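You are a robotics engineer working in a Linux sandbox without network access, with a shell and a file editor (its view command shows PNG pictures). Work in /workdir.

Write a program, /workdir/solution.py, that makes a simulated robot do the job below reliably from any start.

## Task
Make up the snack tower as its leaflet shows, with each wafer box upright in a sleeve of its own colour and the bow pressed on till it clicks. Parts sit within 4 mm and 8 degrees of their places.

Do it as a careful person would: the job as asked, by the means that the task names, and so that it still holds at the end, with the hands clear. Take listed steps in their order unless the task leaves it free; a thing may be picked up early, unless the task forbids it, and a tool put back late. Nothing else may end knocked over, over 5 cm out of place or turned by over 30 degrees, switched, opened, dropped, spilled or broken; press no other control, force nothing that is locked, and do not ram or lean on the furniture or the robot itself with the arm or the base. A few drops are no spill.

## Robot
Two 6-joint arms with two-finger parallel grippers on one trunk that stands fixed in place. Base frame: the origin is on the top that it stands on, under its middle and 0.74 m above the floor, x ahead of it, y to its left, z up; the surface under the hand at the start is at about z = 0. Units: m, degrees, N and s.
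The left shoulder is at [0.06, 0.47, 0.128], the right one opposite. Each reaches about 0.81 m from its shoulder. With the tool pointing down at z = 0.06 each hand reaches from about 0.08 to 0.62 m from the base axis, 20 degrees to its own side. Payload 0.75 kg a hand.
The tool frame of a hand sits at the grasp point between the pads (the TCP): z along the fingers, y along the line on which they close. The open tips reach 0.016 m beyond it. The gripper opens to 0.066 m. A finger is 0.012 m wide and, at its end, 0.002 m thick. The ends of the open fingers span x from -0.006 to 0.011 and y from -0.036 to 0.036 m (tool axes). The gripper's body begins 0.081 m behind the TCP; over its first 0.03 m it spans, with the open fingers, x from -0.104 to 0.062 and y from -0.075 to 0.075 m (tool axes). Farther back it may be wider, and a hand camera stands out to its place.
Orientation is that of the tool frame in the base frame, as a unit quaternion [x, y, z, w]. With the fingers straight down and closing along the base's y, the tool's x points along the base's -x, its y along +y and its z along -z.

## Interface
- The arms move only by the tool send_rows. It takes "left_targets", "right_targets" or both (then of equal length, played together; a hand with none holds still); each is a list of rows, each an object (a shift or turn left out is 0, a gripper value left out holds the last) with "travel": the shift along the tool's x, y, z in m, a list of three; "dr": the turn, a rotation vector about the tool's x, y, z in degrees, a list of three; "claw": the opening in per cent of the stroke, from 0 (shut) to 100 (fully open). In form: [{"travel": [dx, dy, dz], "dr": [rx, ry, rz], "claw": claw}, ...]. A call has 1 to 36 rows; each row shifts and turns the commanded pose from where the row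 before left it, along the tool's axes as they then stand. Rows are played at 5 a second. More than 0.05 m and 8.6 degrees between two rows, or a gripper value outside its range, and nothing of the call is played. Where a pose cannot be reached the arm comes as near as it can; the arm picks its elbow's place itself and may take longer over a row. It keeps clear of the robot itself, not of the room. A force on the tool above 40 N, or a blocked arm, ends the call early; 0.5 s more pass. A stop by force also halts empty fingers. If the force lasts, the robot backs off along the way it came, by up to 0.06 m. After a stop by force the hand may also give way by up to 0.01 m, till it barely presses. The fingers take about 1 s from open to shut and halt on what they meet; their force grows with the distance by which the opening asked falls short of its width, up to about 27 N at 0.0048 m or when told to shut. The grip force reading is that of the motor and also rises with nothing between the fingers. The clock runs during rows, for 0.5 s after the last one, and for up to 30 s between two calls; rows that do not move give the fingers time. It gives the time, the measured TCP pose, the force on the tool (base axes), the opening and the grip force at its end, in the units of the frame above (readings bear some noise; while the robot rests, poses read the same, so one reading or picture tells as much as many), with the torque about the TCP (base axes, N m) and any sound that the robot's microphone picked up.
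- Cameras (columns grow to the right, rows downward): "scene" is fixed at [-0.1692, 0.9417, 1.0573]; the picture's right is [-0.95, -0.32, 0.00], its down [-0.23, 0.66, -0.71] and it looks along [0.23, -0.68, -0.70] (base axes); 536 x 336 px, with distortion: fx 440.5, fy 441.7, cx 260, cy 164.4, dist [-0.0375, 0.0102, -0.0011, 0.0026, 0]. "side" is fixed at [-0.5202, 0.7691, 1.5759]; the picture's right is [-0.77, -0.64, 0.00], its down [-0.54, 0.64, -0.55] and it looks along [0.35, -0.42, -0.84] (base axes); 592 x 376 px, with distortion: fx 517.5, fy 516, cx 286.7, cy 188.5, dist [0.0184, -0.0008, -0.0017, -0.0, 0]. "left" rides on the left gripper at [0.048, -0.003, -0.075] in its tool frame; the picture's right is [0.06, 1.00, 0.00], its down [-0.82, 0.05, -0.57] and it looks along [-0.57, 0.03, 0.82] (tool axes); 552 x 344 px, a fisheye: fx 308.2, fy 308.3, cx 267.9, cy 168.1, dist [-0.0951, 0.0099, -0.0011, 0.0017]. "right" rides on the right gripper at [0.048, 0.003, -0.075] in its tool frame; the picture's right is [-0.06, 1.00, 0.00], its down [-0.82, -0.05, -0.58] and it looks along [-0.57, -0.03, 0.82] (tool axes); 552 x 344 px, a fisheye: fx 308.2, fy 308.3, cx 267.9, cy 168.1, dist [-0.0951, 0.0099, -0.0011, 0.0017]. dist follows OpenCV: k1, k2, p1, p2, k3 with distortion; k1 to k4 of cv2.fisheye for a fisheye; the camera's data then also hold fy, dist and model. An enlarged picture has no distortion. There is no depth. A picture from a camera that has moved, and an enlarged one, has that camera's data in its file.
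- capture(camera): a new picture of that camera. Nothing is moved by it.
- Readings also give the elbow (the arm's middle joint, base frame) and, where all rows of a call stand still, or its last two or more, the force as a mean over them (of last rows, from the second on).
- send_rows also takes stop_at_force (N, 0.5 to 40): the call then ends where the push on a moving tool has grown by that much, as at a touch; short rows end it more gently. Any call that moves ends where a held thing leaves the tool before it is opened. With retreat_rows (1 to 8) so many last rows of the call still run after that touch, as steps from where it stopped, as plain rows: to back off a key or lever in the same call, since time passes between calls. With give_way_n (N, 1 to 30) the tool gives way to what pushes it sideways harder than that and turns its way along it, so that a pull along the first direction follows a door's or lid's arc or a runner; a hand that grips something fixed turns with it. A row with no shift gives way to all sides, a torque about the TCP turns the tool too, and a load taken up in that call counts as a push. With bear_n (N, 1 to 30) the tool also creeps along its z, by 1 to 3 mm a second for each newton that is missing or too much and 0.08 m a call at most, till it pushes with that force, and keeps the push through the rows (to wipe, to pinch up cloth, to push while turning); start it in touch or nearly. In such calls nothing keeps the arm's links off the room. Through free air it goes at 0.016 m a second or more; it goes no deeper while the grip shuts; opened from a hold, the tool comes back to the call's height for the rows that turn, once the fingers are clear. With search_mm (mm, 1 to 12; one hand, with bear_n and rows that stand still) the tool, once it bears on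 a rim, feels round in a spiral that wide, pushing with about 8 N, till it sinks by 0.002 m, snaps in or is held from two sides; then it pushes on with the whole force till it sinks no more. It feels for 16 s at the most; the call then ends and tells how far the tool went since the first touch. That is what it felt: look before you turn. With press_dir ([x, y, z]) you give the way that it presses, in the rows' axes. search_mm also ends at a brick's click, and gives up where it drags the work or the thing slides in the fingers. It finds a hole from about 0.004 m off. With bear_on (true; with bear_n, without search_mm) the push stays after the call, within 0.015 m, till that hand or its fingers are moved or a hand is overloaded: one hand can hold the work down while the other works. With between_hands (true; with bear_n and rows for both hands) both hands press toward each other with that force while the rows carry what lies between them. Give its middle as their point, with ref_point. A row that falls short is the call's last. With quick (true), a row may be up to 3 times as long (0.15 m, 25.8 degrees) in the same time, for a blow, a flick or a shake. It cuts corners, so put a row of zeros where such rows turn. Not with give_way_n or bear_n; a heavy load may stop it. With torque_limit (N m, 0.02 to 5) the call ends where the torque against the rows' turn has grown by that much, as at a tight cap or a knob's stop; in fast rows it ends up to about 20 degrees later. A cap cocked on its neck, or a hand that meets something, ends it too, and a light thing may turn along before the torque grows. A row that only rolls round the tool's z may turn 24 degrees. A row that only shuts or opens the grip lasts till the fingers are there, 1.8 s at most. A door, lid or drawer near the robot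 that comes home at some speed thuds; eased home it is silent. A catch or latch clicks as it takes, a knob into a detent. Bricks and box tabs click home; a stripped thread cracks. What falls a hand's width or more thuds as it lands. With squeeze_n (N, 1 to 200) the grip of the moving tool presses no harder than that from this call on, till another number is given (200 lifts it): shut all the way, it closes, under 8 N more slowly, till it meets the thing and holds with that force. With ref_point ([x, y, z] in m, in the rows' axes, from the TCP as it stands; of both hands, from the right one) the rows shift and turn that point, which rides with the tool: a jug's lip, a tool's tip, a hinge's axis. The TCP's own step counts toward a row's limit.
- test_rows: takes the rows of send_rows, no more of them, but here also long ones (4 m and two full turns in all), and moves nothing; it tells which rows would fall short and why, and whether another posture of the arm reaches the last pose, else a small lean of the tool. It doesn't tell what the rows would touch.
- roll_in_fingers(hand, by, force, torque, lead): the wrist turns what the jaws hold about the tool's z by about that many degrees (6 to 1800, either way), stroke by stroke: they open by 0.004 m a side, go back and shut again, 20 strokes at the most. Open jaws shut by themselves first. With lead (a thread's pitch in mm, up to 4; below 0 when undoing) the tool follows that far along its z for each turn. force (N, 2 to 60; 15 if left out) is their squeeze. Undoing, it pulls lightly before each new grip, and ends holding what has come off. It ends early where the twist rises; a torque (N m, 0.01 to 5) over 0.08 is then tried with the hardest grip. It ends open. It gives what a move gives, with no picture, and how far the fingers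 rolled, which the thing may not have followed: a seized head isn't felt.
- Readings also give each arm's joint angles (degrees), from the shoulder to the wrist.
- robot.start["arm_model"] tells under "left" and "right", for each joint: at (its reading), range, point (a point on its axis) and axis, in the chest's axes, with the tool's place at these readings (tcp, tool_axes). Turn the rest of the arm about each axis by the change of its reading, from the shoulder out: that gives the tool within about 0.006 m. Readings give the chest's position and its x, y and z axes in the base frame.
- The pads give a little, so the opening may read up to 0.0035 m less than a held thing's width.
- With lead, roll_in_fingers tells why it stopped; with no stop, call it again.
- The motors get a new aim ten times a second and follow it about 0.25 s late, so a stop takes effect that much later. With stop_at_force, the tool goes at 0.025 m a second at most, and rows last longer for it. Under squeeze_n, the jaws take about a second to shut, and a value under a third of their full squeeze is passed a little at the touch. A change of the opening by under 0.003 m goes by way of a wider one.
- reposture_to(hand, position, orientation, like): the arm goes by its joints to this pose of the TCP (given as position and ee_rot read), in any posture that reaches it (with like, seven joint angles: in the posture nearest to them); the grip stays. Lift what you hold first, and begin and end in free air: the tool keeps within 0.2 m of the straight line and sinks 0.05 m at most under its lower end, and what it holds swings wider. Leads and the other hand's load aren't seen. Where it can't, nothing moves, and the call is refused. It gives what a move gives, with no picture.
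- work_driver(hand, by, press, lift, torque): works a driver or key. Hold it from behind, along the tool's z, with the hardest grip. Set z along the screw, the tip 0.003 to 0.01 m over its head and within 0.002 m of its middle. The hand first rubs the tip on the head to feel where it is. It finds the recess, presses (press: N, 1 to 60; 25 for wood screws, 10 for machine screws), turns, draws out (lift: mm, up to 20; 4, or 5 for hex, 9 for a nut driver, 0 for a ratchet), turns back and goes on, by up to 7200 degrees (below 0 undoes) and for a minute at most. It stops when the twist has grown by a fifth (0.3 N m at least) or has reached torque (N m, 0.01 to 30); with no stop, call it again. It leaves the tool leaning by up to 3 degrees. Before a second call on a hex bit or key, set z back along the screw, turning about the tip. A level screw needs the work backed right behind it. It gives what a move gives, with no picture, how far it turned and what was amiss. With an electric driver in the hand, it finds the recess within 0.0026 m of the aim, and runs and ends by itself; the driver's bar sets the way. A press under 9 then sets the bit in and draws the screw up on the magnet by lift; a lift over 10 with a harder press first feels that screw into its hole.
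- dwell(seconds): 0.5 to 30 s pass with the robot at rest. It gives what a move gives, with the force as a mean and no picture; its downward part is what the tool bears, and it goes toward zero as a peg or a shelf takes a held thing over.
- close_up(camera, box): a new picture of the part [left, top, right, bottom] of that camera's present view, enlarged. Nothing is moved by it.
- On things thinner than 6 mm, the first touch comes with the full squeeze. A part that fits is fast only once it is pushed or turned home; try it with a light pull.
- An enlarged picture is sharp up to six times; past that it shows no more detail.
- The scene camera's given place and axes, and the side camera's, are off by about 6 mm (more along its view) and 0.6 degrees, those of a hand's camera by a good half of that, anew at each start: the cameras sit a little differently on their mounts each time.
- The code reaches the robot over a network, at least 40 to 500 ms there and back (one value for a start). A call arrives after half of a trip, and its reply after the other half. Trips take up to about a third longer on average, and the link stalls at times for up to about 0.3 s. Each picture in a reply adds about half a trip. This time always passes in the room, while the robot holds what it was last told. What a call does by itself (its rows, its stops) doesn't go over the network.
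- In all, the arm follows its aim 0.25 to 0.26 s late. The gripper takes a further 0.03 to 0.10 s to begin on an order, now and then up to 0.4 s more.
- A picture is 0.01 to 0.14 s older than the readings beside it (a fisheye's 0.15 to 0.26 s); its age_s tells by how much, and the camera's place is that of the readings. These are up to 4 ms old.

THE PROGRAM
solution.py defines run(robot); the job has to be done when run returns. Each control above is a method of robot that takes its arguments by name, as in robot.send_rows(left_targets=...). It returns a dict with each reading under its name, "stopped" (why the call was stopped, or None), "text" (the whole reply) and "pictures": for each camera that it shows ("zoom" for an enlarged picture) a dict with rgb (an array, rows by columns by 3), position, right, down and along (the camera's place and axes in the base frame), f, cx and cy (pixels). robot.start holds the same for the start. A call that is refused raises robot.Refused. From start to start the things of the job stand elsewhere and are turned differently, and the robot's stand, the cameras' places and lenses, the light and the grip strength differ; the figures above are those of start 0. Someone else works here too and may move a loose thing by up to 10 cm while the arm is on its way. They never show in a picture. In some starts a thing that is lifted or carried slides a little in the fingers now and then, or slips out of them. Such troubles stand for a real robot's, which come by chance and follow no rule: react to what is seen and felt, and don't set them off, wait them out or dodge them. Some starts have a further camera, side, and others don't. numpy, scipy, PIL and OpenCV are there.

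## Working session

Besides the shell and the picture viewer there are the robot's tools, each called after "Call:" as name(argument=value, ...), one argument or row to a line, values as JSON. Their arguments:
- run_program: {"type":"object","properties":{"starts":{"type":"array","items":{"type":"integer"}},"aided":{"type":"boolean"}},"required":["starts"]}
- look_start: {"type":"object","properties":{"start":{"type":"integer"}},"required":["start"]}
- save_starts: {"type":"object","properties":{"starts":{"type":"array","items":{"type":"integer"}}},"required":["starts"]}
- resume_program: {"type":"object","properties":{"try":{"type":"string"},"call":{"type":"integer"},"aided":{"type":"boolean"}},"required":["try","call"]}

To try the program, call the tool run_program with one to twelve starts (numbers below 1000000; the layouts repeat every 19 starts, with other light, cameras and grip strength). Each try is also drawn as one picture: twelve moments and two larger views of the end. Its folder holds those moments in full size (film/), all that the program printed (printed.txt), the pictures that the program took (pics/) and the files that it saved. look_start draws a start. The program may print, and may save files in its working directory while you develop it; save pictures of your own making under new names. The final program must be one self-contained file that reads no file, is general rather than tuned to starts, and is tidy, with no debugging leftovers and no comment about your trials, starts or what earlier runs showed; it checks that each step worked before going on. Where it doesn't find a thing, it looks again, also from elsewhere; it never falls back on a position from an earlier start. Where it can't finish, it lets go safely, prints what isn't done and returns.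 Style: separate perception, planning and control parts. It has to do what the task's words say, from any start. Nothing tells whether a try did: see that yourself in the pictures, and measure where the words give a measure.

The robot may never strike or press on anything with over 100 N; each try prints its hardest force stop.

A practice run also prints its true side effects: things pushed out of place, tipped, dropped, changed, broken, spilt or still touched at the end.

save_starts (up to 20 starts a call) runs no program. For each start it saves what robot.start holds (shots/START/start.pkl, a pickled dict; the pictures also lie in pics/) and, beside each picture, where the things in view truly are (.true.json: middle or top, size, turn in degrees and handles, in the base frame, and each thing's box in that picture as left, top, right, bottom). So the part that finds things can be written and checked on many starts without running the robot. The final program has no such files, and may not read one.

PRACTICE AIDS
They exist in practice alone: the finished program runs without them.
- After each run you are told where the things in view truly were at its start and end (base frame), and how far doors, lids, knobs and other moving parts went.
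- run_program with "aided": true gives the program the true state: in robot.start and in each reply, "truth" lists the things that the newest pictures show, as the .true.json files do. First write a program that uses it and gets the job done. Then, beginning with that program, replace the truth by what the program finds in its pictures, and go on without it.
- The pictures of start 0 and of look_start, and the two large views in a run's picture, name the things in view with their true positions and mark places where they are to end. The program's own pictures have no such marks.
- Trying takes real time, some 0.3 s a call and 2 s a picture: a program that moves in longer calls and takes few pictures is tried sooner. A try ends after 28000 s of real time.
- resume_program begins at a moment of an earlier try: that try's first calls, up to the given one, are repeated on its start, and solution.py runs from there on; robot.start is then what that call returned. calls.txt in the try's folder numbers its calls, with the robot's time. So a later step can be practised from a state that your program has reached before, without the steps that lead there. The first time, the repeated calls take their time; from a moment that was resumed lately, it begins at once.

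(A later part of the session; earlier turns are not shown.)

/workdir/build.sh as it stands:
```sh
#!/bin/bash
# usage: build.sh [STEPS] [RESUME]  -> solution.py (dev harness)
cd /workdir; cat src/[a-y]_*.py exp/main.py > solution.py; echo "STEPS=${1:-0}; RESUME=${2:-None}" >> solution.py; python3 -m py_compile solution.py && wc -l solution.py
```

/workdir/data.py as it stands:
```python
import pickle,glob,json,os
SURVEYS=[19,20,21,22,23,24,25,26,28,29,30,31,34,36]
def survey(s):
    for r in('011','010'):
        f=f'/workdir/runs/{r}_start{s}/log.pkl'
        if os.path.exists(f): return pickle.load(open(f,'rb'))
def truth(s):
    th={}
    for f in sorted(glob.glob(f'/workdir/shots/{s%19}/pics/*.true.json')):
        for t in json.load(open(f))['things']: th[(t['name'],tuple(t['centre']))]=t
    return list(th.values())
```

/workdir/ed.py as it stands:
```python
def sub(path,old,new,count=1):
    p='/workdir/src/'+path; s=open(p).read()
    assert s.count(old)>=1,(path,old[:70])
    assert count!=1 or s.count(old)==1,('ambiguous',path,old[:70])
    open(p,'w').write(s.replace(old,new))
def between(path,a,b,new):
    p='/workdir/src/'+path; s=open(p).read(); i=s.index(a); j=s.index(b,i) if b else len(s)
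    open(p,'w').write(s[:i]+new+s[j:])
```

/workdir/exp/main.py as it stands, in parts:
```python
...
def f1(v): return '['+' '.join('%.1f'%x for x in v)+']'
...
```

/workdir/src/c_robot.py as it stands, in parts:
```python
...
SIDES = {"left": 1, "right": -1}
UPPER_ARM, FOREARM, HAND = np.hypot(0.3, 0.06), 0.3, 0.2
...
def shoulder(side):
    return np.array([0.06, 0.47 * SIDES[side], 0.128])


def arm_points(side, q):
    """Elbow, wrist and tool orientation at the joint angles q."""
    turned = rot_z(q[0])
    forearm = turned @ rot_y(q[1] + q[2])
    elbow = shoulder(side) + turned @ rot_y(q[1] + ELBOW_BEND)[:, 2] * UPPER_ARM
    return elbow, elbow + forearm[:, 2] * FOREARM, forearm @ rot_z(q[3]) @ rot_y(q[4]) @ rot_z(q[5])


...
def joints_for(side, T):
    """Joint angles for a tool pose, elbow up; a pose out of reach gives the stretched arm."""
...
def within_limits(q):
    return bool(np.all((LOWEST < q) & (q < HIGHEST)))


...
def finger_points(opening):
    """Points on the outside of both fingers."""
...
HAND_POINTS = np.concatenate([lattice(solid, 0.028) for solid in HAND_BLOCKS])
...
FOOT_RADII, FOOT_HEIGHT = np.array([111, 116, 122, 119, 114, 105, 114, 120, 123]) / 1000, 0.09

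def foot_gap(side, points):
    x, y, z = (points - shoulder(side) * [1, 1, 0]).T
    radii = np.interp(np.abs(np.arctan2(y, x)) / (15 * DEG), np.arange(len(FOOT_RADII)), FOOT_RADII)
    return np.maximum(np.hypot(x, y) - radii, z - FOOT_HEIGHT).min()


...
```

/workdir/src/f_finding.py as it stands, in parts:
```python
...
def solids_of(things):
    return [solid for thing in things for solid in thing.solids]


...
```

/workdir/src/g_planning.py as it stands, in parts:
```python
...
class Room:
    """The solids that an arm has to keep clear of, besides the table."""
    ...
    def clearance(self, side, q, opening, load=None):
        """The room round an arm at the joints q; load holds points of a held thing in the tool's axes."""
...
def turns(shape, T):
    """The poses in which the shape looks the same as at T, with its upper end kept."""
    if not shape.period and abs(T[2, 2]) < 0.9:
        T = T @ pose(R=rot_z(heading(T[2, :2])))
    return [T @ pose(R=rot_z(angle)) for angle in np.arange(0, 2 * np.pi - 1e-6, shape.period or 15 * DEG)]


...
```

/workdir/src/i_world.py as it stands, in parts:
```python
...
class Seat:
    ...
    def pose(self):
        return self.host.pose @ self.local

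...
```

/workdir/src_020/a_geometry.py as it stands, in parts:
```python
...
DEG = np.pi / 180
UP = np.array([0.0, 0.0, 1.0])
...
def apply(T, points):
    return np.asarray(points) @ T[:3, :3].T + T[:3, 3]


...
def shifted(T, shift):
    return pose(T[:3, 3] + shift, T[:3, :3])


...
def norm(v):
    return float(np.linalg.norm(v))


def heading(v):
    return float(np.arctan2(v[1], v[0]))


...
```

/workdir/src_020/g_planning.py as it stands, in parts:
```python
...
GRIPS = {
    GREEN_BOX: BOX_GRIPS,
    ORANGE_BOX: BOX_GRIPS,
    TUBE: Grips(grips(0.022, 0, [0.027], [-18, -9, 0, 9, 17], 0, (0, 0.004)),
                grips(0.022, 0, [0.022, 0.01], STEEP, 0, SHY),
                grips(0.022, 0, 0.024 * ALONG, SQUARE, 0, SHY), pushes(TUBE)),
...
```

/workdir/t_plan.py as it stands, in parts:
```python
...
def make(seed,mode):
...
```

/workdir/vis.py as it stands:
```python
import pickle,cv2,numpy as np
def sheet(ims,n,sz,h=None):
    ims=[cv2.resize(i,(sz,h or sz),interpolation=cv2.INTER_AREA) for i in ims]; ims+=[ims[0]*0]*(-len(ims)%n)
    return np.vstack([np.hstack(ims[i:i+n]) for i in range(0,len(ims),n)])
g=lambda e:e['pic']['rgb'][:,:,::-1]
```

```bash
cd /workdir && cat src/h_arm.py src/i_world.py; cat t_plan.py exp/main.py
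```

```text
# ======================================================================
# Control: one arm, with its sag and the play in its joints
# ======================================================================

FRICTION = np.radians([0.25, 0.9, 0.6, 0.25, 0.25, 0.25])
AT_REST = np.radians([0.05, 0.07, 0.08, 0.15, 0.12, 0.35])
LEFT_ALONE = np.radians([0.17, 0.14, 0.14, 0.22, 0.15, 0.4])
STILL = {"travel": [0.0, 0.0, 0.0]}


def rows_along(poses):
    """Rows that take the commanded pose through these poses."""
    steps = [inverse(a) @ b for a, b in zip(poses, poses[1:])]
    return [{"travel": T[:3, 3].tolist(), "dr": np.degrees(rot_log(T[:3, :3])).tolist()} for T in steps]


class Arm:
    """Moves one arm. Paths are given in true joint angles; `aim` is what the robot was last told."""

    def __init__(self, robot, side, sounds):
        self.robot, self.side, self.sounds = robot, side, sounds
        self.take(robot.start)
        self.eye = HandEye(side, inverse(tool_pose(side, self.read)) @ camera_pose(robot.start["pictures"][side]))
        self.aim, self.trim, self.load = self.read, np.zeros((2, 6)), None

    def take(self, reply):
        """Keeps the readings; the TCP's position reads finer than the joint angles and refines them."""
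        mirror = -SIDES[self.side]
        q = np.radians(reply[f"{self.side}_joint angles"])[[0, 1, 3, 4, 5, 6]] * [mirror, 1, 1, mirror, 1, mirror]
        at = tool_pose(self.side, q)[:3, 3]
        J = np.array([tool_pose(self.side, q + d)[:3, 3] - at for d in 1e-5 * np.eye(6)]).T / 1e-5
        self.read = q + J.T @ np.linalg.solve(J @ J.T + 0.1 ** 2 * np.eye(3), reply[f"{self.side}_position"] - at)
        self.opening = reply[f"{self.side}_gripper_width"]
        self.sounds.add(str(reply.get("heard")))

    @property
    def clicked(self):
        return any("snap" in sound or "click" in sound for sound in self.sounds)

    @property
    def joints(self):
        return self.read + self.eye.offsets

    @property
    def tool(self):
        return tool_pose(self.side, self.joints)

    def lead(self, q, way):
        """How far the aim must lie from the joints for them to stand at q, arriving in the given directions."""
        reach = np.hypot(*(arm_points(self.side, q)[1] - shoulder(self.side))[:2])
        sag = np.radians([0, 2.9 * reach, 0.35, 0, 0, 0])
        return way * FRICTION - sag + self.trim[0] * (1 - way) / 2 + self.trim[1] * (1 + way) / 2

    def send(self, rows, **options):
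        try:
            reply = self.robot.send_rows(**{f"{self.side}_targets": rows}, **options)
        except self.robot.Refused as refusal:
            raise Trouble(f"the {self.side} arm refused a move: {refusal}") from refusal
        self.take(reply)
        if reply["stopped"]:
            self.aim = self.read
            raise Trouble(f"the {self.side} arm stopped: {reply['stopped']}")

    def follow(self, path, free=True):
        """Goes through a list of joint angles; in free air it learns from where the joints come to rest."""
        aims, last = [self.aim], self.read
        for q in np.array(path) - self.eye.offsets:
            way = np.sign(q - last) * (np.abs(q - last) > (AT_REST if free else LEFT_ALONE))
            last = np.where(way, q, last)
            aims += joint_steps(self.side, aims[-1], last + self.lead(last, way), 0.048, 8.3 * DEG)
        rows = rows_along([tool_pose(self.side, aim) for aim in aims]) + [STILL] * (2 if len(aims) > 4 else 1)
        for first in range(0, len(rows), 36):
            self.send(rows[first:first + 36])
        self.aim = aims[-1]
        error = self.aim - self.read - self.lead(self.read, way)
        if free and np.abs(error).max() < 2 * DEG:
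            self.trim = np.clip(self.trim + error * (0.1 * np.abs(way) + 0.35 * np.array([way < 0, way > 0])), -DEG, DEG)

    def relax(self):
        """Takes back the push on whatever the hand has met."""
        self.follow([self.joints], free=False)

    def settle(self, goal, tip=(0, 0, 0), tolerance=0.001, tries=8):
        """Repeats small moves till a point of the tool lies over its place."""
        for attempt in range(tries):
            miss = apply(self.tool, tip) - apply(goal, tip)
            if norm(miss[:2]) < tolerance and abs(miss[2]) < 0.0025 and norm(step_between(self.tool, goal)[3:]) < DEG:
                return
            if attempt > 1 and norm(miss) > 0.01:
                self.rise(0.03)
                raise Trouble(f"the {self.side} hand is held up")
            self.follow(straight(self.side, self.tool, goal))

    def lower(self, height, step, beyond=0.0, lag=0.0045):
        """Goes straight down to a height step by step, till it is there, clicks or is held up; gives what is left."""
        start = self.tool
        depth = start[2, 3] - height + beyond
        self.sounds.clear()
        for down in np.linspace(0, depth, int(abs(depth) / step) + 2)[1:]:
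            self.follow([joints_for(self.side, shifted(start, -UP * down))], free=False)
            if self.clicked or self.tool[2, 3] - (start[2, 3] - down) > lag:
                break
        return self.tool[2, 3] - height

    def rise(self, height):
        """Goes straight up, by that height or as far as it reaches."""
        path = straight(self.side, self.tool, shifted(self.tool, UP * height), 0.008)
        self.follow([q for q in path if q[2] > LOWEST[2] - 6 * DEG] or [self.joints], free=False)

    def set_fingers(self, opening, **options):
        self.send([{**STILL, "claw": float(100 * min(1, opening / STROKE))}, STILL], **options)

    def synchronise(self, q):
        """Goes to q by a call that also sets the robot's own aim, which a stop leaves unknown."""
        T = tool_pose(self.side, q)
        try:
            self.take(self.robot.reposture_to(hand=self.side, position=T[:3, 3].tolist(),
                                              orientation=Rotation.from_matrix(T[:3, :3]).as_quat().tolist()))
        except self.robot.Refused:
            return
        self.aim, self.trim = q, np.zeros((2, 6))

    def shoot(self):
        reply = self.robot.capture(camera=self.side)
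        self.sounds.add(str(reply.get("heard")))
        return Shot(reply["pictures"][self.side], self.read, self.opening)

    def look(self):
        return self.eye.view(self.shoot())

    @property
    def solids(self):
        return arm_solids(self.side, self.joints, self.opening)


# ======================================================================
# Perception: what is known of the tower and the table
# ======================================================================

HOVER = 0.006
LOW_THINGS = block(ANY, (1.0, 1.3), 0, 0.14, (0.3, 0))
FAR_THINGS = block(ANY, (0.4, 0.7), 0, 0.28, (0.7, 0))


@dataclass(eq=False)
class Seat:
    """A part's place on its host; it is entered straight down over the depth."""

    shape: Shape
    host: Thing
    local: np.ndarray
    depth: float
    filled: bool = False

    @property
    def pose(self):
        return self.host.pose @ self.local

    @property
    def rises(self):
        return 0.002, self.depth + HOVER

    def miss(self, T):
        """How far a part at T is from sitting here, in metres and radians; it cannot truly be too deep."""
        local = inverse(self.pose) @ T
        turn = abs(wrapped(heading(local[:, 0]), self.shape.period)) if self.shape.period else 0.0
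        return norm([*local[:2, 3], max(local[2, 3], -0.4 * local[2, 3])]), max(turn, np.arccos(min(1, local[2, 2])))


def seat_in(socket, shape, host):
    return Seat(shape, host, socket.frame @ pose(UP * (shape.top - socket.half[2])), 2 * socket.half[2])


class World:
    """The tower with its seats in the leaflet's order, the loose parts and the things around them."""

    def __init__(self):
        self.base, self.tier = Thing(BASE, np.eye(4)), Thing(TIER, np.eye(4))
        self.steps = [
            [seat_in(sleeve, GREEN_BOX if sleeve.colour == GREEN else ORANGE_BOX, self.base) for sleeve in SLEEVES],
            [Seat(TIER, self.base, pose(UP * POST_TOP), PEG.top - POST_TOP)],
            [Seat(BOW, self.tier, pose(UP * KNOB_TOP), PIN_TOP - KNOB_TOP)],
            [seat_in(ring, TUBE, self.tier) for ring in RINGS],
        ]
        self.seats, self.tier_seat = sum(self.steps, []), self.steps[1][0]
        self.loose, self.board, self.leaflet, self.ground = [], None, None, None

    @property
    def open_seats(self):
        """The empty seats of the first step that is not finished."""
        return next(filter(None, ([seat for seat in step if not seat.filled] for step in self.steps)), [])

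    @property
    def placed(self):
        return {seat: self.tier if seat is self.tier_seat else Thing(seat.shape, seat.pose)
                for seat in self.seats if seat.filled}

    @property
    def tower(self):
        return [self.base, Thing(PEG, self.base.pose), *self.placed.values()]

    @property
    def things(self):
        return [*self.tower, *filter(None, (self.board, self.leaflet)), *self.loose] if self.board else []

    @property
    def tower_top(self):
        return max(solid.corners[:, 2].max() for solid in solids_of(self.tower))

    @property
    def unsure(self):
        """The space that things may take up while it is not known where they are."""
        tower = [cylinder(ANY, 0.3, 0, self.tower_top, self.base.pose[:2, 3])] if self.board else []
        return [LOW_THINGS] + tower + [FAR_THINGS] * (self.leaflet is None)

    def missing(self, shape):
        """How many parts of this shape are neither on the tower nor known to lie about."""
        return (sum(seat.shape is shape and not seat.filled for seat in self.seats)
                - sum(thing.shape is shape for thing in self.loose))

    def grounded(self, thing):
        """The thing set on the board or the table, if it seems to be near that."""
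        ground = BOARD_TOP * (PLANK.distance(apply(inverse(self.board.pose), thing.pose[:3, 3]) * [1, 1, 0]) < 0.001)
        T = levelled(thing.pose) if thing.pose[2, 2] > 0.998 else thing.pose
        T = thing.shape.resting(T[:3, :3], T[:2, 3], ground)
        return replace(thing, pose=T) if -0.006 < T[2, 3] - thing.pose[2, 3] < 0.008 else thing

    def shift_tower(self, host, T):
        """Takes a new pose of the base or the tier, and moves the other one along."""
        change = T @ np.linalg.inv(host.pose)
        self.base.pose, self.tier.pose = change @ self.base.pose, change @ self.tier.pose

    def sight_host(self, host, view, hidden_by=()):
        """The pose of the base or the tier as this view shows it, or None."""
        others = solids_of(thing for thing in self.tower if thing is not host) + list(hidden_by)
        fit = fit_edges(shape_edges(host.shape, others), host.pose, [view], doubt(0.004, 2, 0.002, 0.5),
                        (12, 8, 5, 3, 2), levelled(host.pose))
        return fit.pose if fit.quality > (0.36 if fit.samples > 60 else 0.5) and fit.samples > 24 else None

    def follow_host(self, host, view, hidden_by):
        """Moves the tower to where this view shows it, and tells whether it does."""
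        seen = self.sight_host(host, view, hidden_by)
        if seen is not None:
            self.shift_tower(host, seen)
        return seen is not None

    def find_tower(self, views):
        """Finds the tower as built so far, which may have been moved."""
        solids = [solid.moved(inverse(self.base.pose)) for thing in self.tower if thing.shape is not PEG
                  for solid in thing.solids]
        whole = Shape("tower", solids, [solid for solid in solids if solid.colour not in (GOLD, WOOD)])
        x, y, yaw = *self.base.pose[:2, 3], heading(self.base.pose[:, 0])
        views, near = nearest_views(views, self.base.middle), np.arange(-0.12, 0.121, 0.015)

        def fit_from(T):
            return fit_edges(shape_edges(whole), T, views, doubt(0.005, 4, 0.0003, 0.1), (10, 6, 3, 2))

        fit = fit_from(pose([x, y, BOARD_TOP], rot_z(yaw)))
        poses = level_poses(x + near, y + near, BOARD_TOP, yaw + np.radians([-40, -20, 0, 20, 40]))
        poses = ranked(whole, poses, views) if fit.quality < 0.3 else []
        for _ in range(4):
            if fit.quality < 0.3:
                start = climb(whole, poses[0], views, doubt(0.008, 8, 0, 0))[0]
                fit = max(fit, fit_from(start), key=lambda fit: fit.quality)
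                poses = poses[np.linalg.norm(poses[:, :3, 3] - poses[0, :3, 3], axis=1) > 0.03]
        if fit.quality < 0.2:
            raise Trouble("the tower does not show")
        self.shift_tower(self.base, fit.pose)

    def review_tower(self, views):
        """Finds the tower, and empties the seats whose parts do not show; the bow is fast once it has clicked."""
        self.find_tower(views)
        for seat, thing in self.placed.items():
            others = [other for other in self.tower if norm(other.pose - thing.pose) > 1e-9]
            seat.filled = seat.shape is BOW or open_match(thing, nearest_views(views, thing.middle), others) > -0.4

    def take_stock(self, views):
        """Brings all that is known up to date with views of the whole table."""
        self.review_tower(views)
        for view in views:
            view.explain(solids_of(self.tower))
        self.board, leaflet = Thing(BOARD, find_board(views, self.base).pose), find_leaflet(views)
        self.leaflet = Thing(LEAFLET, leaflet.pose) if leaflet.quality > 0.35 else self.leaflet
        kept = [confirm(thing, nearest_views(views, thing.middle), self.things, 0.0007) for thing in self.loose]
        self.loose = [self.grounded(thing) for thing in kept if thing]
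        for view in views:
            view.explain(solids_of(self.loose))
        for seat in self.open_seats:
            showing = nearest_views(views, seat.pose[:3, 3])
            thing = self.missing(seat.shape) and confirm(Thing(seat.shape, seat.pose), showing, self.things, 0.005)
            if thing:
                if seat.shape is BOW or not self.accept(seat, thing.pose):
                    self.loose.append(thing)
                for view in views:
                    view.explain(thing.solids)
        for shape in GRIPS:
            self.loose += map(self.grounded, find_parts(shape, self.missing(shape), views, self.things))
        near = np.arange(-0.14, 0.141, 0.008)
        tower = self.base.pose[0, 3] + near, self.base.pose[1, 3] + near, np.arange(0.025, self.tower_top, 0.012)
        for shape in {seat.shape for seat in self.open_seats}:
            self.loose += find_parts(shape, self.missing(shape), views, self.things, tower, tumbled_poses)
        self.ground = level_ground(views, self.board, [thing for thing in self.loose if not thing.lying])

    def accept(self, seat, T):
        """Counts a seat as filled if a part at T sits in it."""
        distance, angle = seat.miss(T)
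        seat.filled = distance < 0.005 and angle < 8 * DEG
        if seat.filled and seat is self.tier_seat:
            self.tier.pose = T
        return seat.filled

    def leads(self, views):
        """Places where the colour of a missing part shows."""
        places = [seed for shape in GRIPS if self.missing(shape) for seed in seeds(shape.colour, views)[:4]]
        return np.reshape(places, (-1, 3))
"""usage: t_plan.py MODE seeds...   MODE t = truth layout with noise, r = random; R suffix = also routes"""
exec(open('/workdir/dev.py').read())
def make(seed,mode):
    rng=np.random.default_rng(seed); T=truth(seed); job=state('016_start42',337); w=job.world=World()
    by=lambda n:[t for t in T if n in t['name']]
    off=rng.uniform(-.012,.012,2)
    xy=lambda t:np.array(t['centre'][:2])+off
    b=xy(by('board')[0]) if by('board') else np.array([.309,.015])+off
    w.board=Thing(BOARD,pose([*b,0]))
    lf=by('leaflet'); w.leaflet=Thing(LEAFLET,pose([*((xy(lf[0]) if lf else b+[.27,0])-[.096,0]),0]))
    ground=lambda p:BOARD_TOP*bool(np.all(np.abs(p-b)<[.15,.32]))
    w.base.pose=pose([*xy(by('base')[0]),BOARD_TOP],rot_z(by('base')[0]['yaw']*DEG if mode=='t' else rng.uniform(0,7)))
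    def put(S,p,yaw,rest=0,flip=False):
        R=S.rests[rest]; R=R if rest==0 else rot_z(-heading(R[:,2]))@R
        return Thing(S,S.resting(rot_z(yaw+np.pi*flip)@R,p,ground(p)),inspected=True)
    cols=list(rng.permutation(6)); cloth=[xy(t) for t in by('duster')+by('cloth')]
    t=by('tier')[0]; w.loose=[put(TIER,xy(t),t['yaw']*DEG)]
    items=[]
    for k,t in enumerate(by('wafer')):
        ly=t['tilt']>30; items.append(((GREEN_BOX,ORANGE_BOX)[cols[k%6]%2],xy(t),(t['yaw']+90)*DEG,0 if not ly else 2 if t['centre'][2]>.021 else 1))
    for t in by('tube'): items.append((TUBE,xy(t),(t['yaw']+90)*DEG,int(t['tilt']>30)))
    items.append((BOW,xy(by('bow')[0]),0,0))
    for S,p,yaw,rest in items:
        if mode=='r' and rng.random()<.6:
            for _ in range(300):
                r=int(rng.choice([0,0,0,1,1,2][:6 if 'box' in S.name else 4 if S is TUBE else 3])); p2=rng.uniform([0,.1],[.6,.43]) if S is not TUBE else rng.uniform([0,-.44],[.4,-.1])
                th=put(S,p2,rng.uniform(0,7),r); P=apply(th.pose,np.r_[S.corners,S.points])
                others=w.things+[put(*i) for i in items if i[1] is not p]
                sol=[s for s in solids_of(others) if s.half[1]<.3 and not(s.colour==WOOD and s.wall)]+ROBOT_STAND
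                if distance_from(sol,P).min()>.025 and distance_from([s for s in w.board.solids if s.wall],P).min()>.002 and len({ground(q[:2]) for q in P})==1 and all(norm(p2-c)>.1 for c in cloth): p,yaw,rest=p2,heading(th.pose[:,2] if r else th.pose[:,0]),r; break
        w.loose.append(put(S,p+rng.normal(size=2)*.001,yaw,rest,rest and rng.random()<.5))
    def fake(colour,points,views):
        ok=(points[:,0]<.63)&(np.abs(points[:,1])<.53)&(distance_from(ROBOT_STAND,points+UP*.005)>0)&(distance_from(solids_of(w.loose+[w.base,w.leaflet]),points+UP*.005)>.004)
        for c in cloth: ok&=np.abs(points[:,:2]-c).max(1)>.06
        return ok*2.-1
    globals()['votes']=fake
    w.ground=level_ground([],w.board,[t for t in w.loose if not t.lying])
    for side,a in job.arms.items(): a.read=joints_for(side,pose([.25,.45*SIDES[side],.3],pointing_down()))-a.eye.offsets; a.opening=STROKE; a.load=None
    job.parked=set(SIDES); job.unsure=[]
    return job
def follow(a,path,free=True): a.read=path[-1]-a.eye.offsets
Arm.follow=follow; Arm.set_fingers=lambda a,o,**k:setattr(a,'opening',o or cur[0].grip.width); Arm.look=lambda a:None
Arm.settle=lambda a,goal,*x,**k:a.follow([joints_for(a.side,goal)])
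def lower(a,h,*x,**k): a.follow([joints_for(a.side,shifted(a.tool,UP*(h-a.tool[2,3])))]); a.sounds.add('snap'); return 0.
Arm.lower=lower; Job.gauge=lambda *a:None; Job.check_seated=lambda j,a,s,l:j.world.accept(s,s.host.pose@l)
confirm=lambda t,*a:t; Job.inspect=lambda j,t:None; cur=[None]
def sight(j,arm,seat,*a):
    if seat.shape in(TIER,BOW):
        held=arm.load.thing(arm.tool); P=apply(held.pose,held.shape.corners)
        g=j.views_of(j.other(arm),[P[P[:,2]<P[:,2].min()+.026],apply(seat.host.pose,seat.host.shape.points[::2])],(.17,.21,.25,.29),(18,28,38)); next(g); next(g)
Job.sight=sight
if __name__=='__main__':
  mode=sys.argv[1]
  for seed in map(int,sys.argv[2:]):
    job=make(seed,mode[0]); w=job.world; out=[]; t0=time.time()
    try:
        for k in range(30):
            if not w.open_seats: break
            m,seat=job.next_move(w.open_seats); cur[0]=m
            out.append('%s%s%s%.1f'%(m.thing.shape.name[:2],m.side[0].upper(),'=' if seat else 'P' if not m.grip.width else '_' if m.goal[2,2]<.5 else '^' if m.thing.lying else '>',m.cost))
            if 'R' in mode: job.carry_out(m,seat)
            else:
                w.loose.remove(m.thing)
                w.accept(seat,m.goal) if seat else w.loose.append(Thing(m.thing.shape,m.goal,True))
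        else: out.append('LOOP')
        if 'R' in mode:
            for a in job.arms.values(): job.park(a)
    except Trouble as e:
        out.append('FAIL %s '%e+' '.join('%s%s%s'%(t.shape.name[:2],f1(t.middle*1e3),'L%.0f'%(heading(t.pose[:,2])/DEG) if t.lying else '') for t in w.loose if t.shape in[s.shape for s in w.open_seats]))
    print(seed,'%.0fs'%(time.time()-t0),' '.join(o for o in out if '=' not in o or float(o.split('=')[1])>3),flush=True)

import sys, pickle, time, traceback, io, os, builtins
MM=np.r_[[1e3]*3,[1/DEG]*3]
SHAPES={s.name:s for s in(BASE,PEG,TIER,BOW,TUBE,GREEN_BOX,ORANGE_BOX,BOARD,LEAFLET)}
class Recorder:
    def __init__(self, robot):
        self.robot=robot; self.start=robot.start; self.Refused=robot.Refused; self.calls=[]; self.f=open('log.txt','w',buffering=1); self.truth=robot.start.get('truth'); self.n0=0; self.store=open('calls.pkl','wb'); pickle.dump(self.start,self.store); self.t=0
    def note(self,*a): builtins.print('#%d t%.0f c%.0f'%(self.n0,self.t,time.process_time()),*a,file=self.f)
    def __getattr__(self,name):
        def call(**k):
            try: r=getattr(self.robot,name)(**k)
            except self.robot.Refused as e: self.note('REFUSED',name,e); raise
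            self.n0+=1; pickle.dump((self.n0,name,k,r),self.store); self.store.flush(); self.t=r.get('time_s',self.t); self.last=r
            if r.get('truth'): self.truth=r['truth']
            if r.get('stopped'): self.note('STOP',name,r['stopped'])
            for line in r.get('text','').split('\n'):
                if line.startswith('heard'): self.note('SOUND',line[:200])
            return r
        return call
def dump_state(job,name):
    class P(pickle.Pickler):
        def persistent_id(s,o):
            if isinstance(o,Shape) and SHAPES.get(o.name) is o: return ('shape',o.name)
            if isinstance(o,Recorder): return ('robot',)
            if isinstance(o,View): return ('view',{k:(v if k not in('lab','shares','evidence','glare') else None) for k,v in vars(o).items() if k!='picture'},{k:v for k,v in o.picture.items() if k!='rgb'})
            if isinstance(o,type) and globals().get(o.__name__) is o and o.__name__ in('Job','World','Thing','Seat','Arm','HandEye','Load'): return ('class',o.__name__)
    P(open(name,'wb')).dump(job)
def load_state(name,R):
    class U(pickle.Unpickler):
        def persistent_load(s,p):
            if p[0]=='view': v=View.__new__(View); vars(v).update(p[1]); v.picture=p[2]; return v
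            return SHAPES[p[1]] if p[0]=='shape' else R if p[0]=='robot' else globals()[p[1]]
    job=U(open(name,'rb')).load()
    for a in job.arms.values(): vars(a).setdefault('sounds',set())
    return job
def f1(v): return '['+' '.join('%.1f'%x for x in v)+']'
def instrument(R):
    G=globals(); G['print']=lambda *a:R.note('PRINT',*a,'' if sys.exc_info()[0] in(None,Trouble,Hindrance) else traceback.format_exc())
    def wrap(owner,name,after,before=None):
        f=owner[name] if owner is G else getattr(owner,name)
        def g(*a,**k):
            if before: before(*a,**k)
            r=f(*a,**k)
            msg=after(r,*a,**k) if after else None
            if msg: R.note(name,msg)
            return r
        owner.__setitem__(name,g) if owner is G else setattr(owner,name,g)
    def nearest(p):
        if not R.truth: return ''
        t=min(R.truth,key=lambda t:norm(t['centre']-p)); return 'TRUE %s %s y%s t%s'%(t['name'],f1(np.array(t['centre'])*1e3),t.get('yaw'),t.get('tilt'))
    desc=lambda t:'%s%s%s'%(t.shape.name[:2],f1(t.middle*1e3),'L' if t.lying else '')
    wrap(World,'take_stock',lambda r,w,v:'base %s %.1f; '%(f1(w.base.pose[:3,3]*1e3),heading(w.base.pose[:,0])/DEG)+' '.join(map(desc,w.loose))+' missing %s filled %s'%([w.missing(s) for s in GRIPS],''.join('01'[int(s.filled)] for s in w.seats)))
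    om=G['open_match']; oms=[]
    def om2(*a): oms.append(om(*a)); return oms[-1]
    G['open_match']=om2
    wrap(World,'review_tower',lambda r,w,v:'%s %s'%(q(),' '.join('%.2f'%x for x in oms)),lambda *a:oms.clear())
    wrap(G,'calibrate',lambda r,h,s:[f1(x.offsets/DEG) for x in h.values()])
    wrap(G,'find_held',lambda r,s,slip,v,*a,**k:'q%.2f n%d %s from %s'%(r.quality,r.samples,f1(step_between(np.eye(4),r.pose)*MM),f1(step_between(np.eye(4),slip)*MM)))
    wrap(G,'print_balance',lambda r,*a:'%.2f'%r)
    fe=G['fit_edges']; last=[None]
    def fe2(*a,**k): last[0]=fe(*a,**k); return last[0]
    G['fit_edges']=fe2; q=lambda:'q%.2f n%d'%(last[0].quality,last[0].samples)
    rf=G['refit']; fits=[]
    def rf2(*a,**k): fits.append(rf(*a,**k)); return fits[-1]
    G['refit']=rf2
    def conf(r,t,v,*a,**k):
        f=max(fits,key=lambda f:f.quality)
        return None if len(v)>4 and (r is not None or t.middle[2]>.06) else '%s %s q%.2f n%d %s'%(desc(t),r is not None,f.quality,f.samples,f1(step_between(t.pose,f.pose)*MM))
    wrap(G,'confirm',conf,lambda *a,**k:fits.clear())
    wrap(World,'sight_host',lambda r,w,h,*a:'%s %s'%(q(),f1(step_between(levelled(h.pose),last[0].pose)*MM)+' FAILED'*(r is None)))
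    wrap(Arm,'settle',lambda r,a,goal,tip=(0,0,0),*x,**k:norm((apply(a.tool,tip)-apply(goal,tip))[:2])>.0021 and f1((apply(a.tool,tip)-apply(goal,tip))*1e3))
    st=[None]
    wrap(Arm,'lower',lambda r,a,goal,*x,**k:'left %.1f drift %s F%s'%(r*1e3,f1(step_between(st[0],a.tool)[:2]*1e3),f1(R.last[a.side+'_ft_force'])),lambda a,*x,**k:st.__setitem__(0,a.tool))
    wrap(Arm,'set_fingers',lambda r,a,o,**k:o==0 and '%.1f -> %.1f F%.1f'%(o*1e3,a.opening*1e3,R.last[a.side+'_grasp_force']))
    wrap(Job,'check_seated',lambda r,j,a,s,g:'%s miss %s %s'%(q(),f1(step_between(s.pose,last[0].pose)[:3]*1e3),nearest(Thing(s.shape,s.pose).middle)))
    wrap(Job,'next_move',lambda r,j,s:'==== %s %s w%.0f lean%.0f cost%.1f -> %s %s'%(r[0].side,desc(r[0].thing),r[0].grip.width*1e3,np.arctan2(r[0].grip.tool[2,0],-r[0].grip.tool[2,2])/DEG,r[0].cost,f1(r[0].goal[:3,3]*1e3),'seat' if r[1] else 'ground'),lambda j,s:dump_state(j,'state_%d.pkl'%R.n0))
def run(robot):
    R=Recorder(robot); instrument(R)
    try:
        if RESUME:
            job=load_state('/workdir/runs/%s/state_%d.pkl'%RESUME,R); R.n0=RESUME[1]
        else:
            job=Job(R)
        if STEPS: job.world.steps=[job.world.steps[i] for i in STEPS]
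        job.look_due=not RESUME; job.checked=False
        for T in (job.world.base.pose,job.world.tier.pose): u,_,vt=np.linalg.svd(T[:3,:3]); T[:3,:3]=u@vt
        job.work(); job.leave(); R.note('END',''.join('01'[int(s.filled)] for s in job.world.seats))
    except Exception: R.note(traceback.format_exc())
```

```bash
cd /workdir && export OMP_NUM_THREADS=1 OPENBLAS_NUM_THREADS=1 && cat dev.py | head -60 && cat > /tmp/t13.py <<'EOF'
import sys
__name__='x'
exec(open('/workdir/t_plan.py').read())
for seed in (32,70,89):
    job=make(seed,'t'); w=job.world
    th=min(w.loose,key=lambda t:norm((t.middle-shoulder('left'))[:2]))
    d=(th.middle-shoulder('left'))[:2]
    print(seed,th.shape.name,f1(th.middle*1e3),'r %.0f az %.0f yaw %.0f'%(norm(d)*1e3,heading(d)/DEG,heading(th.pose[:,0])/DEG))
    room=Room(solids_of(w.things))
    best=[]
    for g in [*GRIPS[th.shape].fitting,*GRIPS[th.shape].standing]:
        for T in turns(th.shape,th.pose):
            tool=T@g.tool
            for side in SIDES:
                q=joints_for(side,tool); q2=joints_for(side,shifted(tool,UP*.04))
                lim=within_limits(q) and within_limits(q2)
                el,wr,R=arm_points(side,q); tl=pose(wr+R[:,2]*HAND,R)
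                fi,ha=apply(tl,finger_points(g.opening)),apply(tl,HAND_POINTS)
                best.append((room.clearance(side,q,g.opening),side,lim,g.width,np.arctan2(g.tool[2,0],-g.tool[2,2])/DEG,foot_gap(side,fi),foot_gap(side,ha),f1(q/DEG),tool[2,2]))
    best.sort(key=lambda b:-b[0])
    for b in [b for b in best if b[1]=='left'][:8]: print('  ',b)
EOF
python3 /tmp/t13.py
```

```text
import glob,pickle,time,sys
for f in sorted(glob.glob('/workdir/src/[a-y]_*.py')): exec(compile(open(f).read(),f,'exec'))
from data import *
from vis import sheet
np.set_printoptions(linewidth=200,suppress=True,precision=2)
def rpose(r,h): return pose(r[h+'_position'],Rotation.from_quat(r[h+'_ee_rot']).as_matrix())
def draw(view,srcs,sc=1.5,im=None,col=(255,255,0)):
    if im is None: im=cv2.resize(np.ascontiguousarray(view.picture['rgb'][:,:,::-1]),None,fx=sc,fy=sc,interpolation=cv2.INTER_CUBIC)
    for e,T in srcs:
        P,D,_=e(view,T)
        if not len(P): continue
        k=view.seen[view.index(view.project(P))]; P=P[k];D=D[k]
        for a,b in zip(view.project(P-D*9e-4),view.project(P+D*9e-4)): cv2.line(im,tuple((((a+.5)*sc-.5)*16).astype(int)),tuple((((b+.5)*sc-.5)*16).astype(int)),col,1,cv2.LINE_AA,4)
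    return im
MM=np.r_[[1e3]*3,[1/DEG]*3]
import devlib
NOM={h:pose([.048,-.003*SIDES[h],-.074],rot_exp(np.radians(r))) for h,r in (('left',[-28.09,-26.41,83.65]),('right',[-26.85,-28.51,90.21]))}
def survey_shots(s):
    log,mv=survey(s); out={}
    for h in SIDES:
        qs=[m[3] for m in mv if m[0]==h][-8:-1]
        out[h]=[(e['pic'],joints_for(h,devlib.fk(h,q))) for e,q in zip([e for e in log if e['cam']==h],qs)]
    return out
def refine_dims(build,g,items,names,rounds=5,span=3,fixed=()):
    """items: [view,pose]; build(g)->Shape"""
    g=np.array(g,float)
    for it in range(rounds):
        S=build(g); n=len(g); A=np.diag([1e12 if k in fixed else 1/.003**2 for k in names]); b=np.zeros(n); Q=[]
        Sd=[build(g+1e-7*v) for v in np.eye(n)]
        for item in items:
            v=item[0]; f=fit_edges(shape_edges(S),item[1],[v],doubt(.01,3),(span*2,span)); item[1]=T=f.pose; Q.append(f.quality)
            allp=lambda S:joined([s.edges(v.eye) for s in S.at(T)])[0]
            P0=allp(S); P,D,C=shape_edges(S)(v,T); idx=np.array([np.abs(P0-p).sum(1).argmin() for p in P]); sh=v.seen[v.index(v.project(P))]
            off,st,jac,_=trace_edges(v,P,D,C,T[:3,3],span); vt=st*np.exp(-.5*(off/(span/2))**2); k=vt.argmax(1); r=off[np.arange(len(k)),k]; w=vt.max(1)
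            cols=[]
            for s in Sd:
                P1=allp(s); cols.append((((P1-P0)/1e-7)[idx][sh]*jac[:,:3]).sum(1) if len(P1)==len(P0) else 0*r)
            J=np.c_[np.array(cols).T,jac]; H=J.T@(J*w[:,None]); gg=J.T@(w*r); H[n:,n:]+=np.diag(1/doubt(.01,3)**2); K=H[:n,n:]@np.linalg.inv(H[n:,n:]); A+=H[:n,:n]-K@H[n:,:n]; b+=gg[:n]-K@gg[n:]
        g=g+np.linalg.solve(A,b); print(' '.join('%s %.2f'%(k,x*1e3) for k,x in zip(names,g)),'q %.3f'%np.mean(Q))
    return g
def survey_views(s):
    cal=pickle.load(open('/workdir/cal.pkl','rb')); hands={h:HandEye(h,NOM[h]) for h in SIDES}
    for h in SIDES: vars(hands[h]).update(cal[s][0][h])
    return [hands[h].view(Shot(p,q,.066)) for h,v in survey_shots(s).items() for p,q in v],cal[s][1]
def mosaic(views,T,xs,ys):
    P=apply(T,grid(xs,ys,[0])); ims=[]
    for v in views:
        u=v.project(P).astype(np.float32); im=cv2.remap(v.picture['rgb'].astype(np.float32),u[:,0].reshape(len(xs),-1),u[:,1].reshape(len(xs),-1),cv2.INTER_LINEAR)
        im[~v.seen[v.index(u)].reshape(len(xs),-1)]=np.nan; ims.append(im)
    return np.nan_to_num(np.nanmedian(ims,0)).astype(np.uint8)[:,:,::-1].copy()
def calls(run):
    f=open(f'/workdir/runs/{run}/calls.pkl','rb'); out={0:('start',{},pickle.load(f))}
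    while True:
        try: n,name,k,r=pickle.load(f); out[n]=(name,k,r)
        except Exception: return out
exec(open('/workdir/exp/main.py').read().split('def instrument')[0])
def state(run,n): return load_state(f'/workdir/runs/{run}/state_{n}.pkl',None)
def view_at(C,n,job):
    name,k,r=C[n]; arm=job.arms[k['camera']]; m=n
    while arm.side+'_position' not in C[m][2]: m-=1
32 orange box [131.0 372.4 47.5] r 121 az -54 yaw 99
   (np.float64(-0.0037072051333264244), 'left', True, 0.044, np.float64(-10.0), np.float64(-0.0037072051333264244), np.float64(0.06448452369051674), '[-59.9 -35.2 148.0 3.7 76.6 -160.1]', np.float64(-0.984807753012208))
   (np.float64(-0.0037588822639409575), 'left', True, 0.044, np.float64(10.0), np.float64(-0.0037588822639409575), np.float64(0.06274804191384739), '[-60.9 -33.3 147.2 3.5 75.5 18.9]', np.float64(-0.984807753012208))
   (np.float64(-0.004361353970819291), 'left', True, 0.044, np.float64(10.0), np.float64(-0.002250142753179099), np.float64(0.06378993097984889), '[-43.2 -52.9 155.5 -6.5 69.6 -140.3]', np.float64(-0.984807753012208))
   (np.float64(-0.005043786153784341), 'left', False, 0.044, np.float64(-25.000000000000004), np.float64(-0.005043786153784341), np.float64(0.054757034642973684), '[-65.2 -22.0 142.7 6.7 83.5 -166.3]', np.float64(-0.9063077870366499))
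   (np.float64(-0.005073727030350583), 'left', False, 0.044, np.float64(-55.0), np.float64(-0.005073727030350583), np.float64(0.05075145822561539), '[-69.9 4.0 133.3 9.2 97.0 -172.4]', np.float64(-0.5735764363510462))
   (np.float64(-0.0052480158470958466), 'left', False, 0.044, np.float64(-45.0), np.float64(-0.0052480158470958466), np.float64(0.0460160100349751), '[-68.8 -4.2 136.3 8.6 92.2 -171.0]', np.float64(-0.7071067811865476))
   (np.float64(-0.0052482556644727054), 'left', False, 0.044, np.float64(-45.0), np.float64(-0.005248015847095722), np.float64(0.04321067811865473), '[-68.8 -1.8 137.4 8.6 88.7 -171.5]', np.float64(-0.7071067811865476))
   (np.float64(-0.005967110011572088), 'left', True, 0.044, np.float64(0.0), np.float64(-0.005967110011572088), np.float64(0.06200000000000003), '[-53.1 -44.4 153.1 0.0 71.3 -152.1]', np.float64(-1.0))
70 orange box [136.7 374.8 47.5] r 122 az -51 yaw 99
   (np.float64(-0.003916132754956517), 'left', True, 0.044, np.float64(10.0), np.float64(-0.003916132754956517), np.float64(0.06378993097984889), '[-39.7 -52.1 155.3 -7.0 69.4 -136.6]', np.float64(-0.984807753012208))
   (np.float64(-0.00478527197495511), 'left', True, 0.044, np.float64(-10.0), np.float64(-0.00478527197495511), np.float64(0.0644845236905168), '[-57.6 -35.0 147.9 4.1 76.4 -157.9]', np.float64(-0.984807753012208))
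   (np.float64(-0.005378328132662355), 'left', True, 0.044, np.float64(10.0), np.float64(-0.005378328132662355), np.float64(0.06274804191384742), '[-58.7 -33.1 147.1 3.9 75.3 21.0]', np.float64(-0.984807753012208))
   (np.float64(-0.006167847948263264), 'left', True, 0.016, np.float64(25.000000000000004), np.float64(-0.006167847948263264), np.float64(0.054639772699009076), '[-28.5 -28.7 146.5 -15.0 82.7 -32.9]', np.float64(-0.9063077870366499))
   (np.float64(-0.006632728036177926), 'left', True, 0.016, np.float64(-25.000000000000004), np.float64(-0.006632728036177926), np.float64(0.04830049877289874), '[-30.0 -30.4 146.9 -15.5 83.7 145.4]', np.float64(-0.9063077870366499))
   (np.float64(-0.006724800246752774), 'left', True, 0.044, np.float64(-25.000000000000004), np.float64(-0.006724800246752774), np.float64(0.05475703464297352), '[-63.4 -21.9 142.6 7.4 83.3 -164.8]', np.float64(-0.9063077870366499))
   (np.float64(-0.006860367698074965), 'left', True, 0.016, np.float64(10.0), np.float64(-0.006860367698074965), np.float64(0.06066426378184428), '[-33.6 -33.8 147.9 -7.0 73.4 -40.1]', np.float64(-0.984807753012208))
   (np.float64(-0.006869050106958388), 'left', True, 0.016, np.float64(-10.0), np.float64(-0.006869050106958388), np.float64(0.05968426450622963), '[-35.6 -35.4 148.5 -7.3 74.2 137.8]', np.float64(-0.984807753012208))
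89 orange box [143.2 376.0 47.5] r 126 az -49 yaw 99
   (np.float64(-0.0038378144461758065), 'left', True, 0.016, np.float64(-10.0), np.float64(-0.00342011513152779), np.float64(0.06489370983623763), '[-55.6 -45.0 152.0 9.7 68.9 -67.7]', np.float64(-0.984807753012208))
   (np.float64(-0.0040217950114874584), 'left', True, 0.044, np.float64(10.0), np.float64(-0.0040217950114874584), np.float64(0.06378993097984906), '[-36.7 -50.8 154.9 -7.5 68.9 -133.4]', np.float64(-0.984807753012208))
   (np.float64(-0.004191083587963759), 'left', True, 0.016, np.float64(-10.0), np.float64(-0.004191083587963759), np.float64(0.05968426450622963), '[-33.9 -34.2 147.9 -7.1 73.8 139.5]', np.float64(-0.984807753012208))
   (np.float64(-0.004219215728842776), 'left', True, 0.016, np.float64(10.0), np.float64(-0.004219215728842776), np.float64(0.060664263781844335), '[-32.0 -32.6 147.2 -6.8 73.1 -38.5]', np.float64(-0.984807753012208))
   (np.float64(-0.004785271974955138), 'left', True, 0.044, np.float64(-10.0), np.float64(-0.004785271974955138), np.float64(0.06448452369051677), '[-55.4 -34.4 147.5 4.4 75.9 -155.8]', np.float64(-0.984807753012208))
   (np.float64(-0.0051215894158145175), 'left', True, 0.016, np.float64(-25.000000000000004), np.float64(-0.0051215894158145175), np.float64(0.04629306202963018), '[-23.8 -22.6 144.2 -13.4 80.0 152.1]', np.float64(-0.9063077870366499))
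   (np.float64(-0.005147036898872331), 'left', True, 0.016, np.float64(25.000000000000004), np.float64(-0.005147036898872331), np.float64(0.04545943288467816), '[-22.7 -20.8 143.6 -13.1 79.1 -26.7]', np.float64(-0.9063077870366499))
   (np.float64(-0.005321970154347017), 'left', True, 0.044, np.float64(10.0), np.float64(-0.005321970154347017), np.float64(0.06274804191384739), '[-56.6 -32.5 146.7 4.3 74.9 23.0]', np.float64(-0.984807753012208))
```

```bash
cd /workdir && export OMP_NUM_THREADS=1 OPENBLAS_NUM_THREADS=1 && python3 - <<'EOF'
from ed import *
sub('c_robot.py','''def foot_gap(side, points):
    x, y, z''','''def foot_gap(side, points):
    """The room between some points and that space; since nothing solid is there, an overlap counts for less."""
    x, y, z''')
sub('c_robot.py','''    return np.maximum(np.hypot(x, y) - radii, z - FOOT_HEIGHT).min()
''','''    gap = np.maximum(np.hypot(x, y) - radii, z - FOOT_HEIGHT).min()
    return max(gap, 0.4 * gap)
''')
EOF
time python3 t_plan.py tR 32 70 89 2>&1 | tail -5; ./build.sh
```

```text
32 49s grL^4.3 orL=5.4
70 50s orL^4.3 orL>5.2
89 48s grL^4.3 orL>4.9
2301 solution.py
real	2m27.998s
user	2m26.186s
sys	0m0.145s
```

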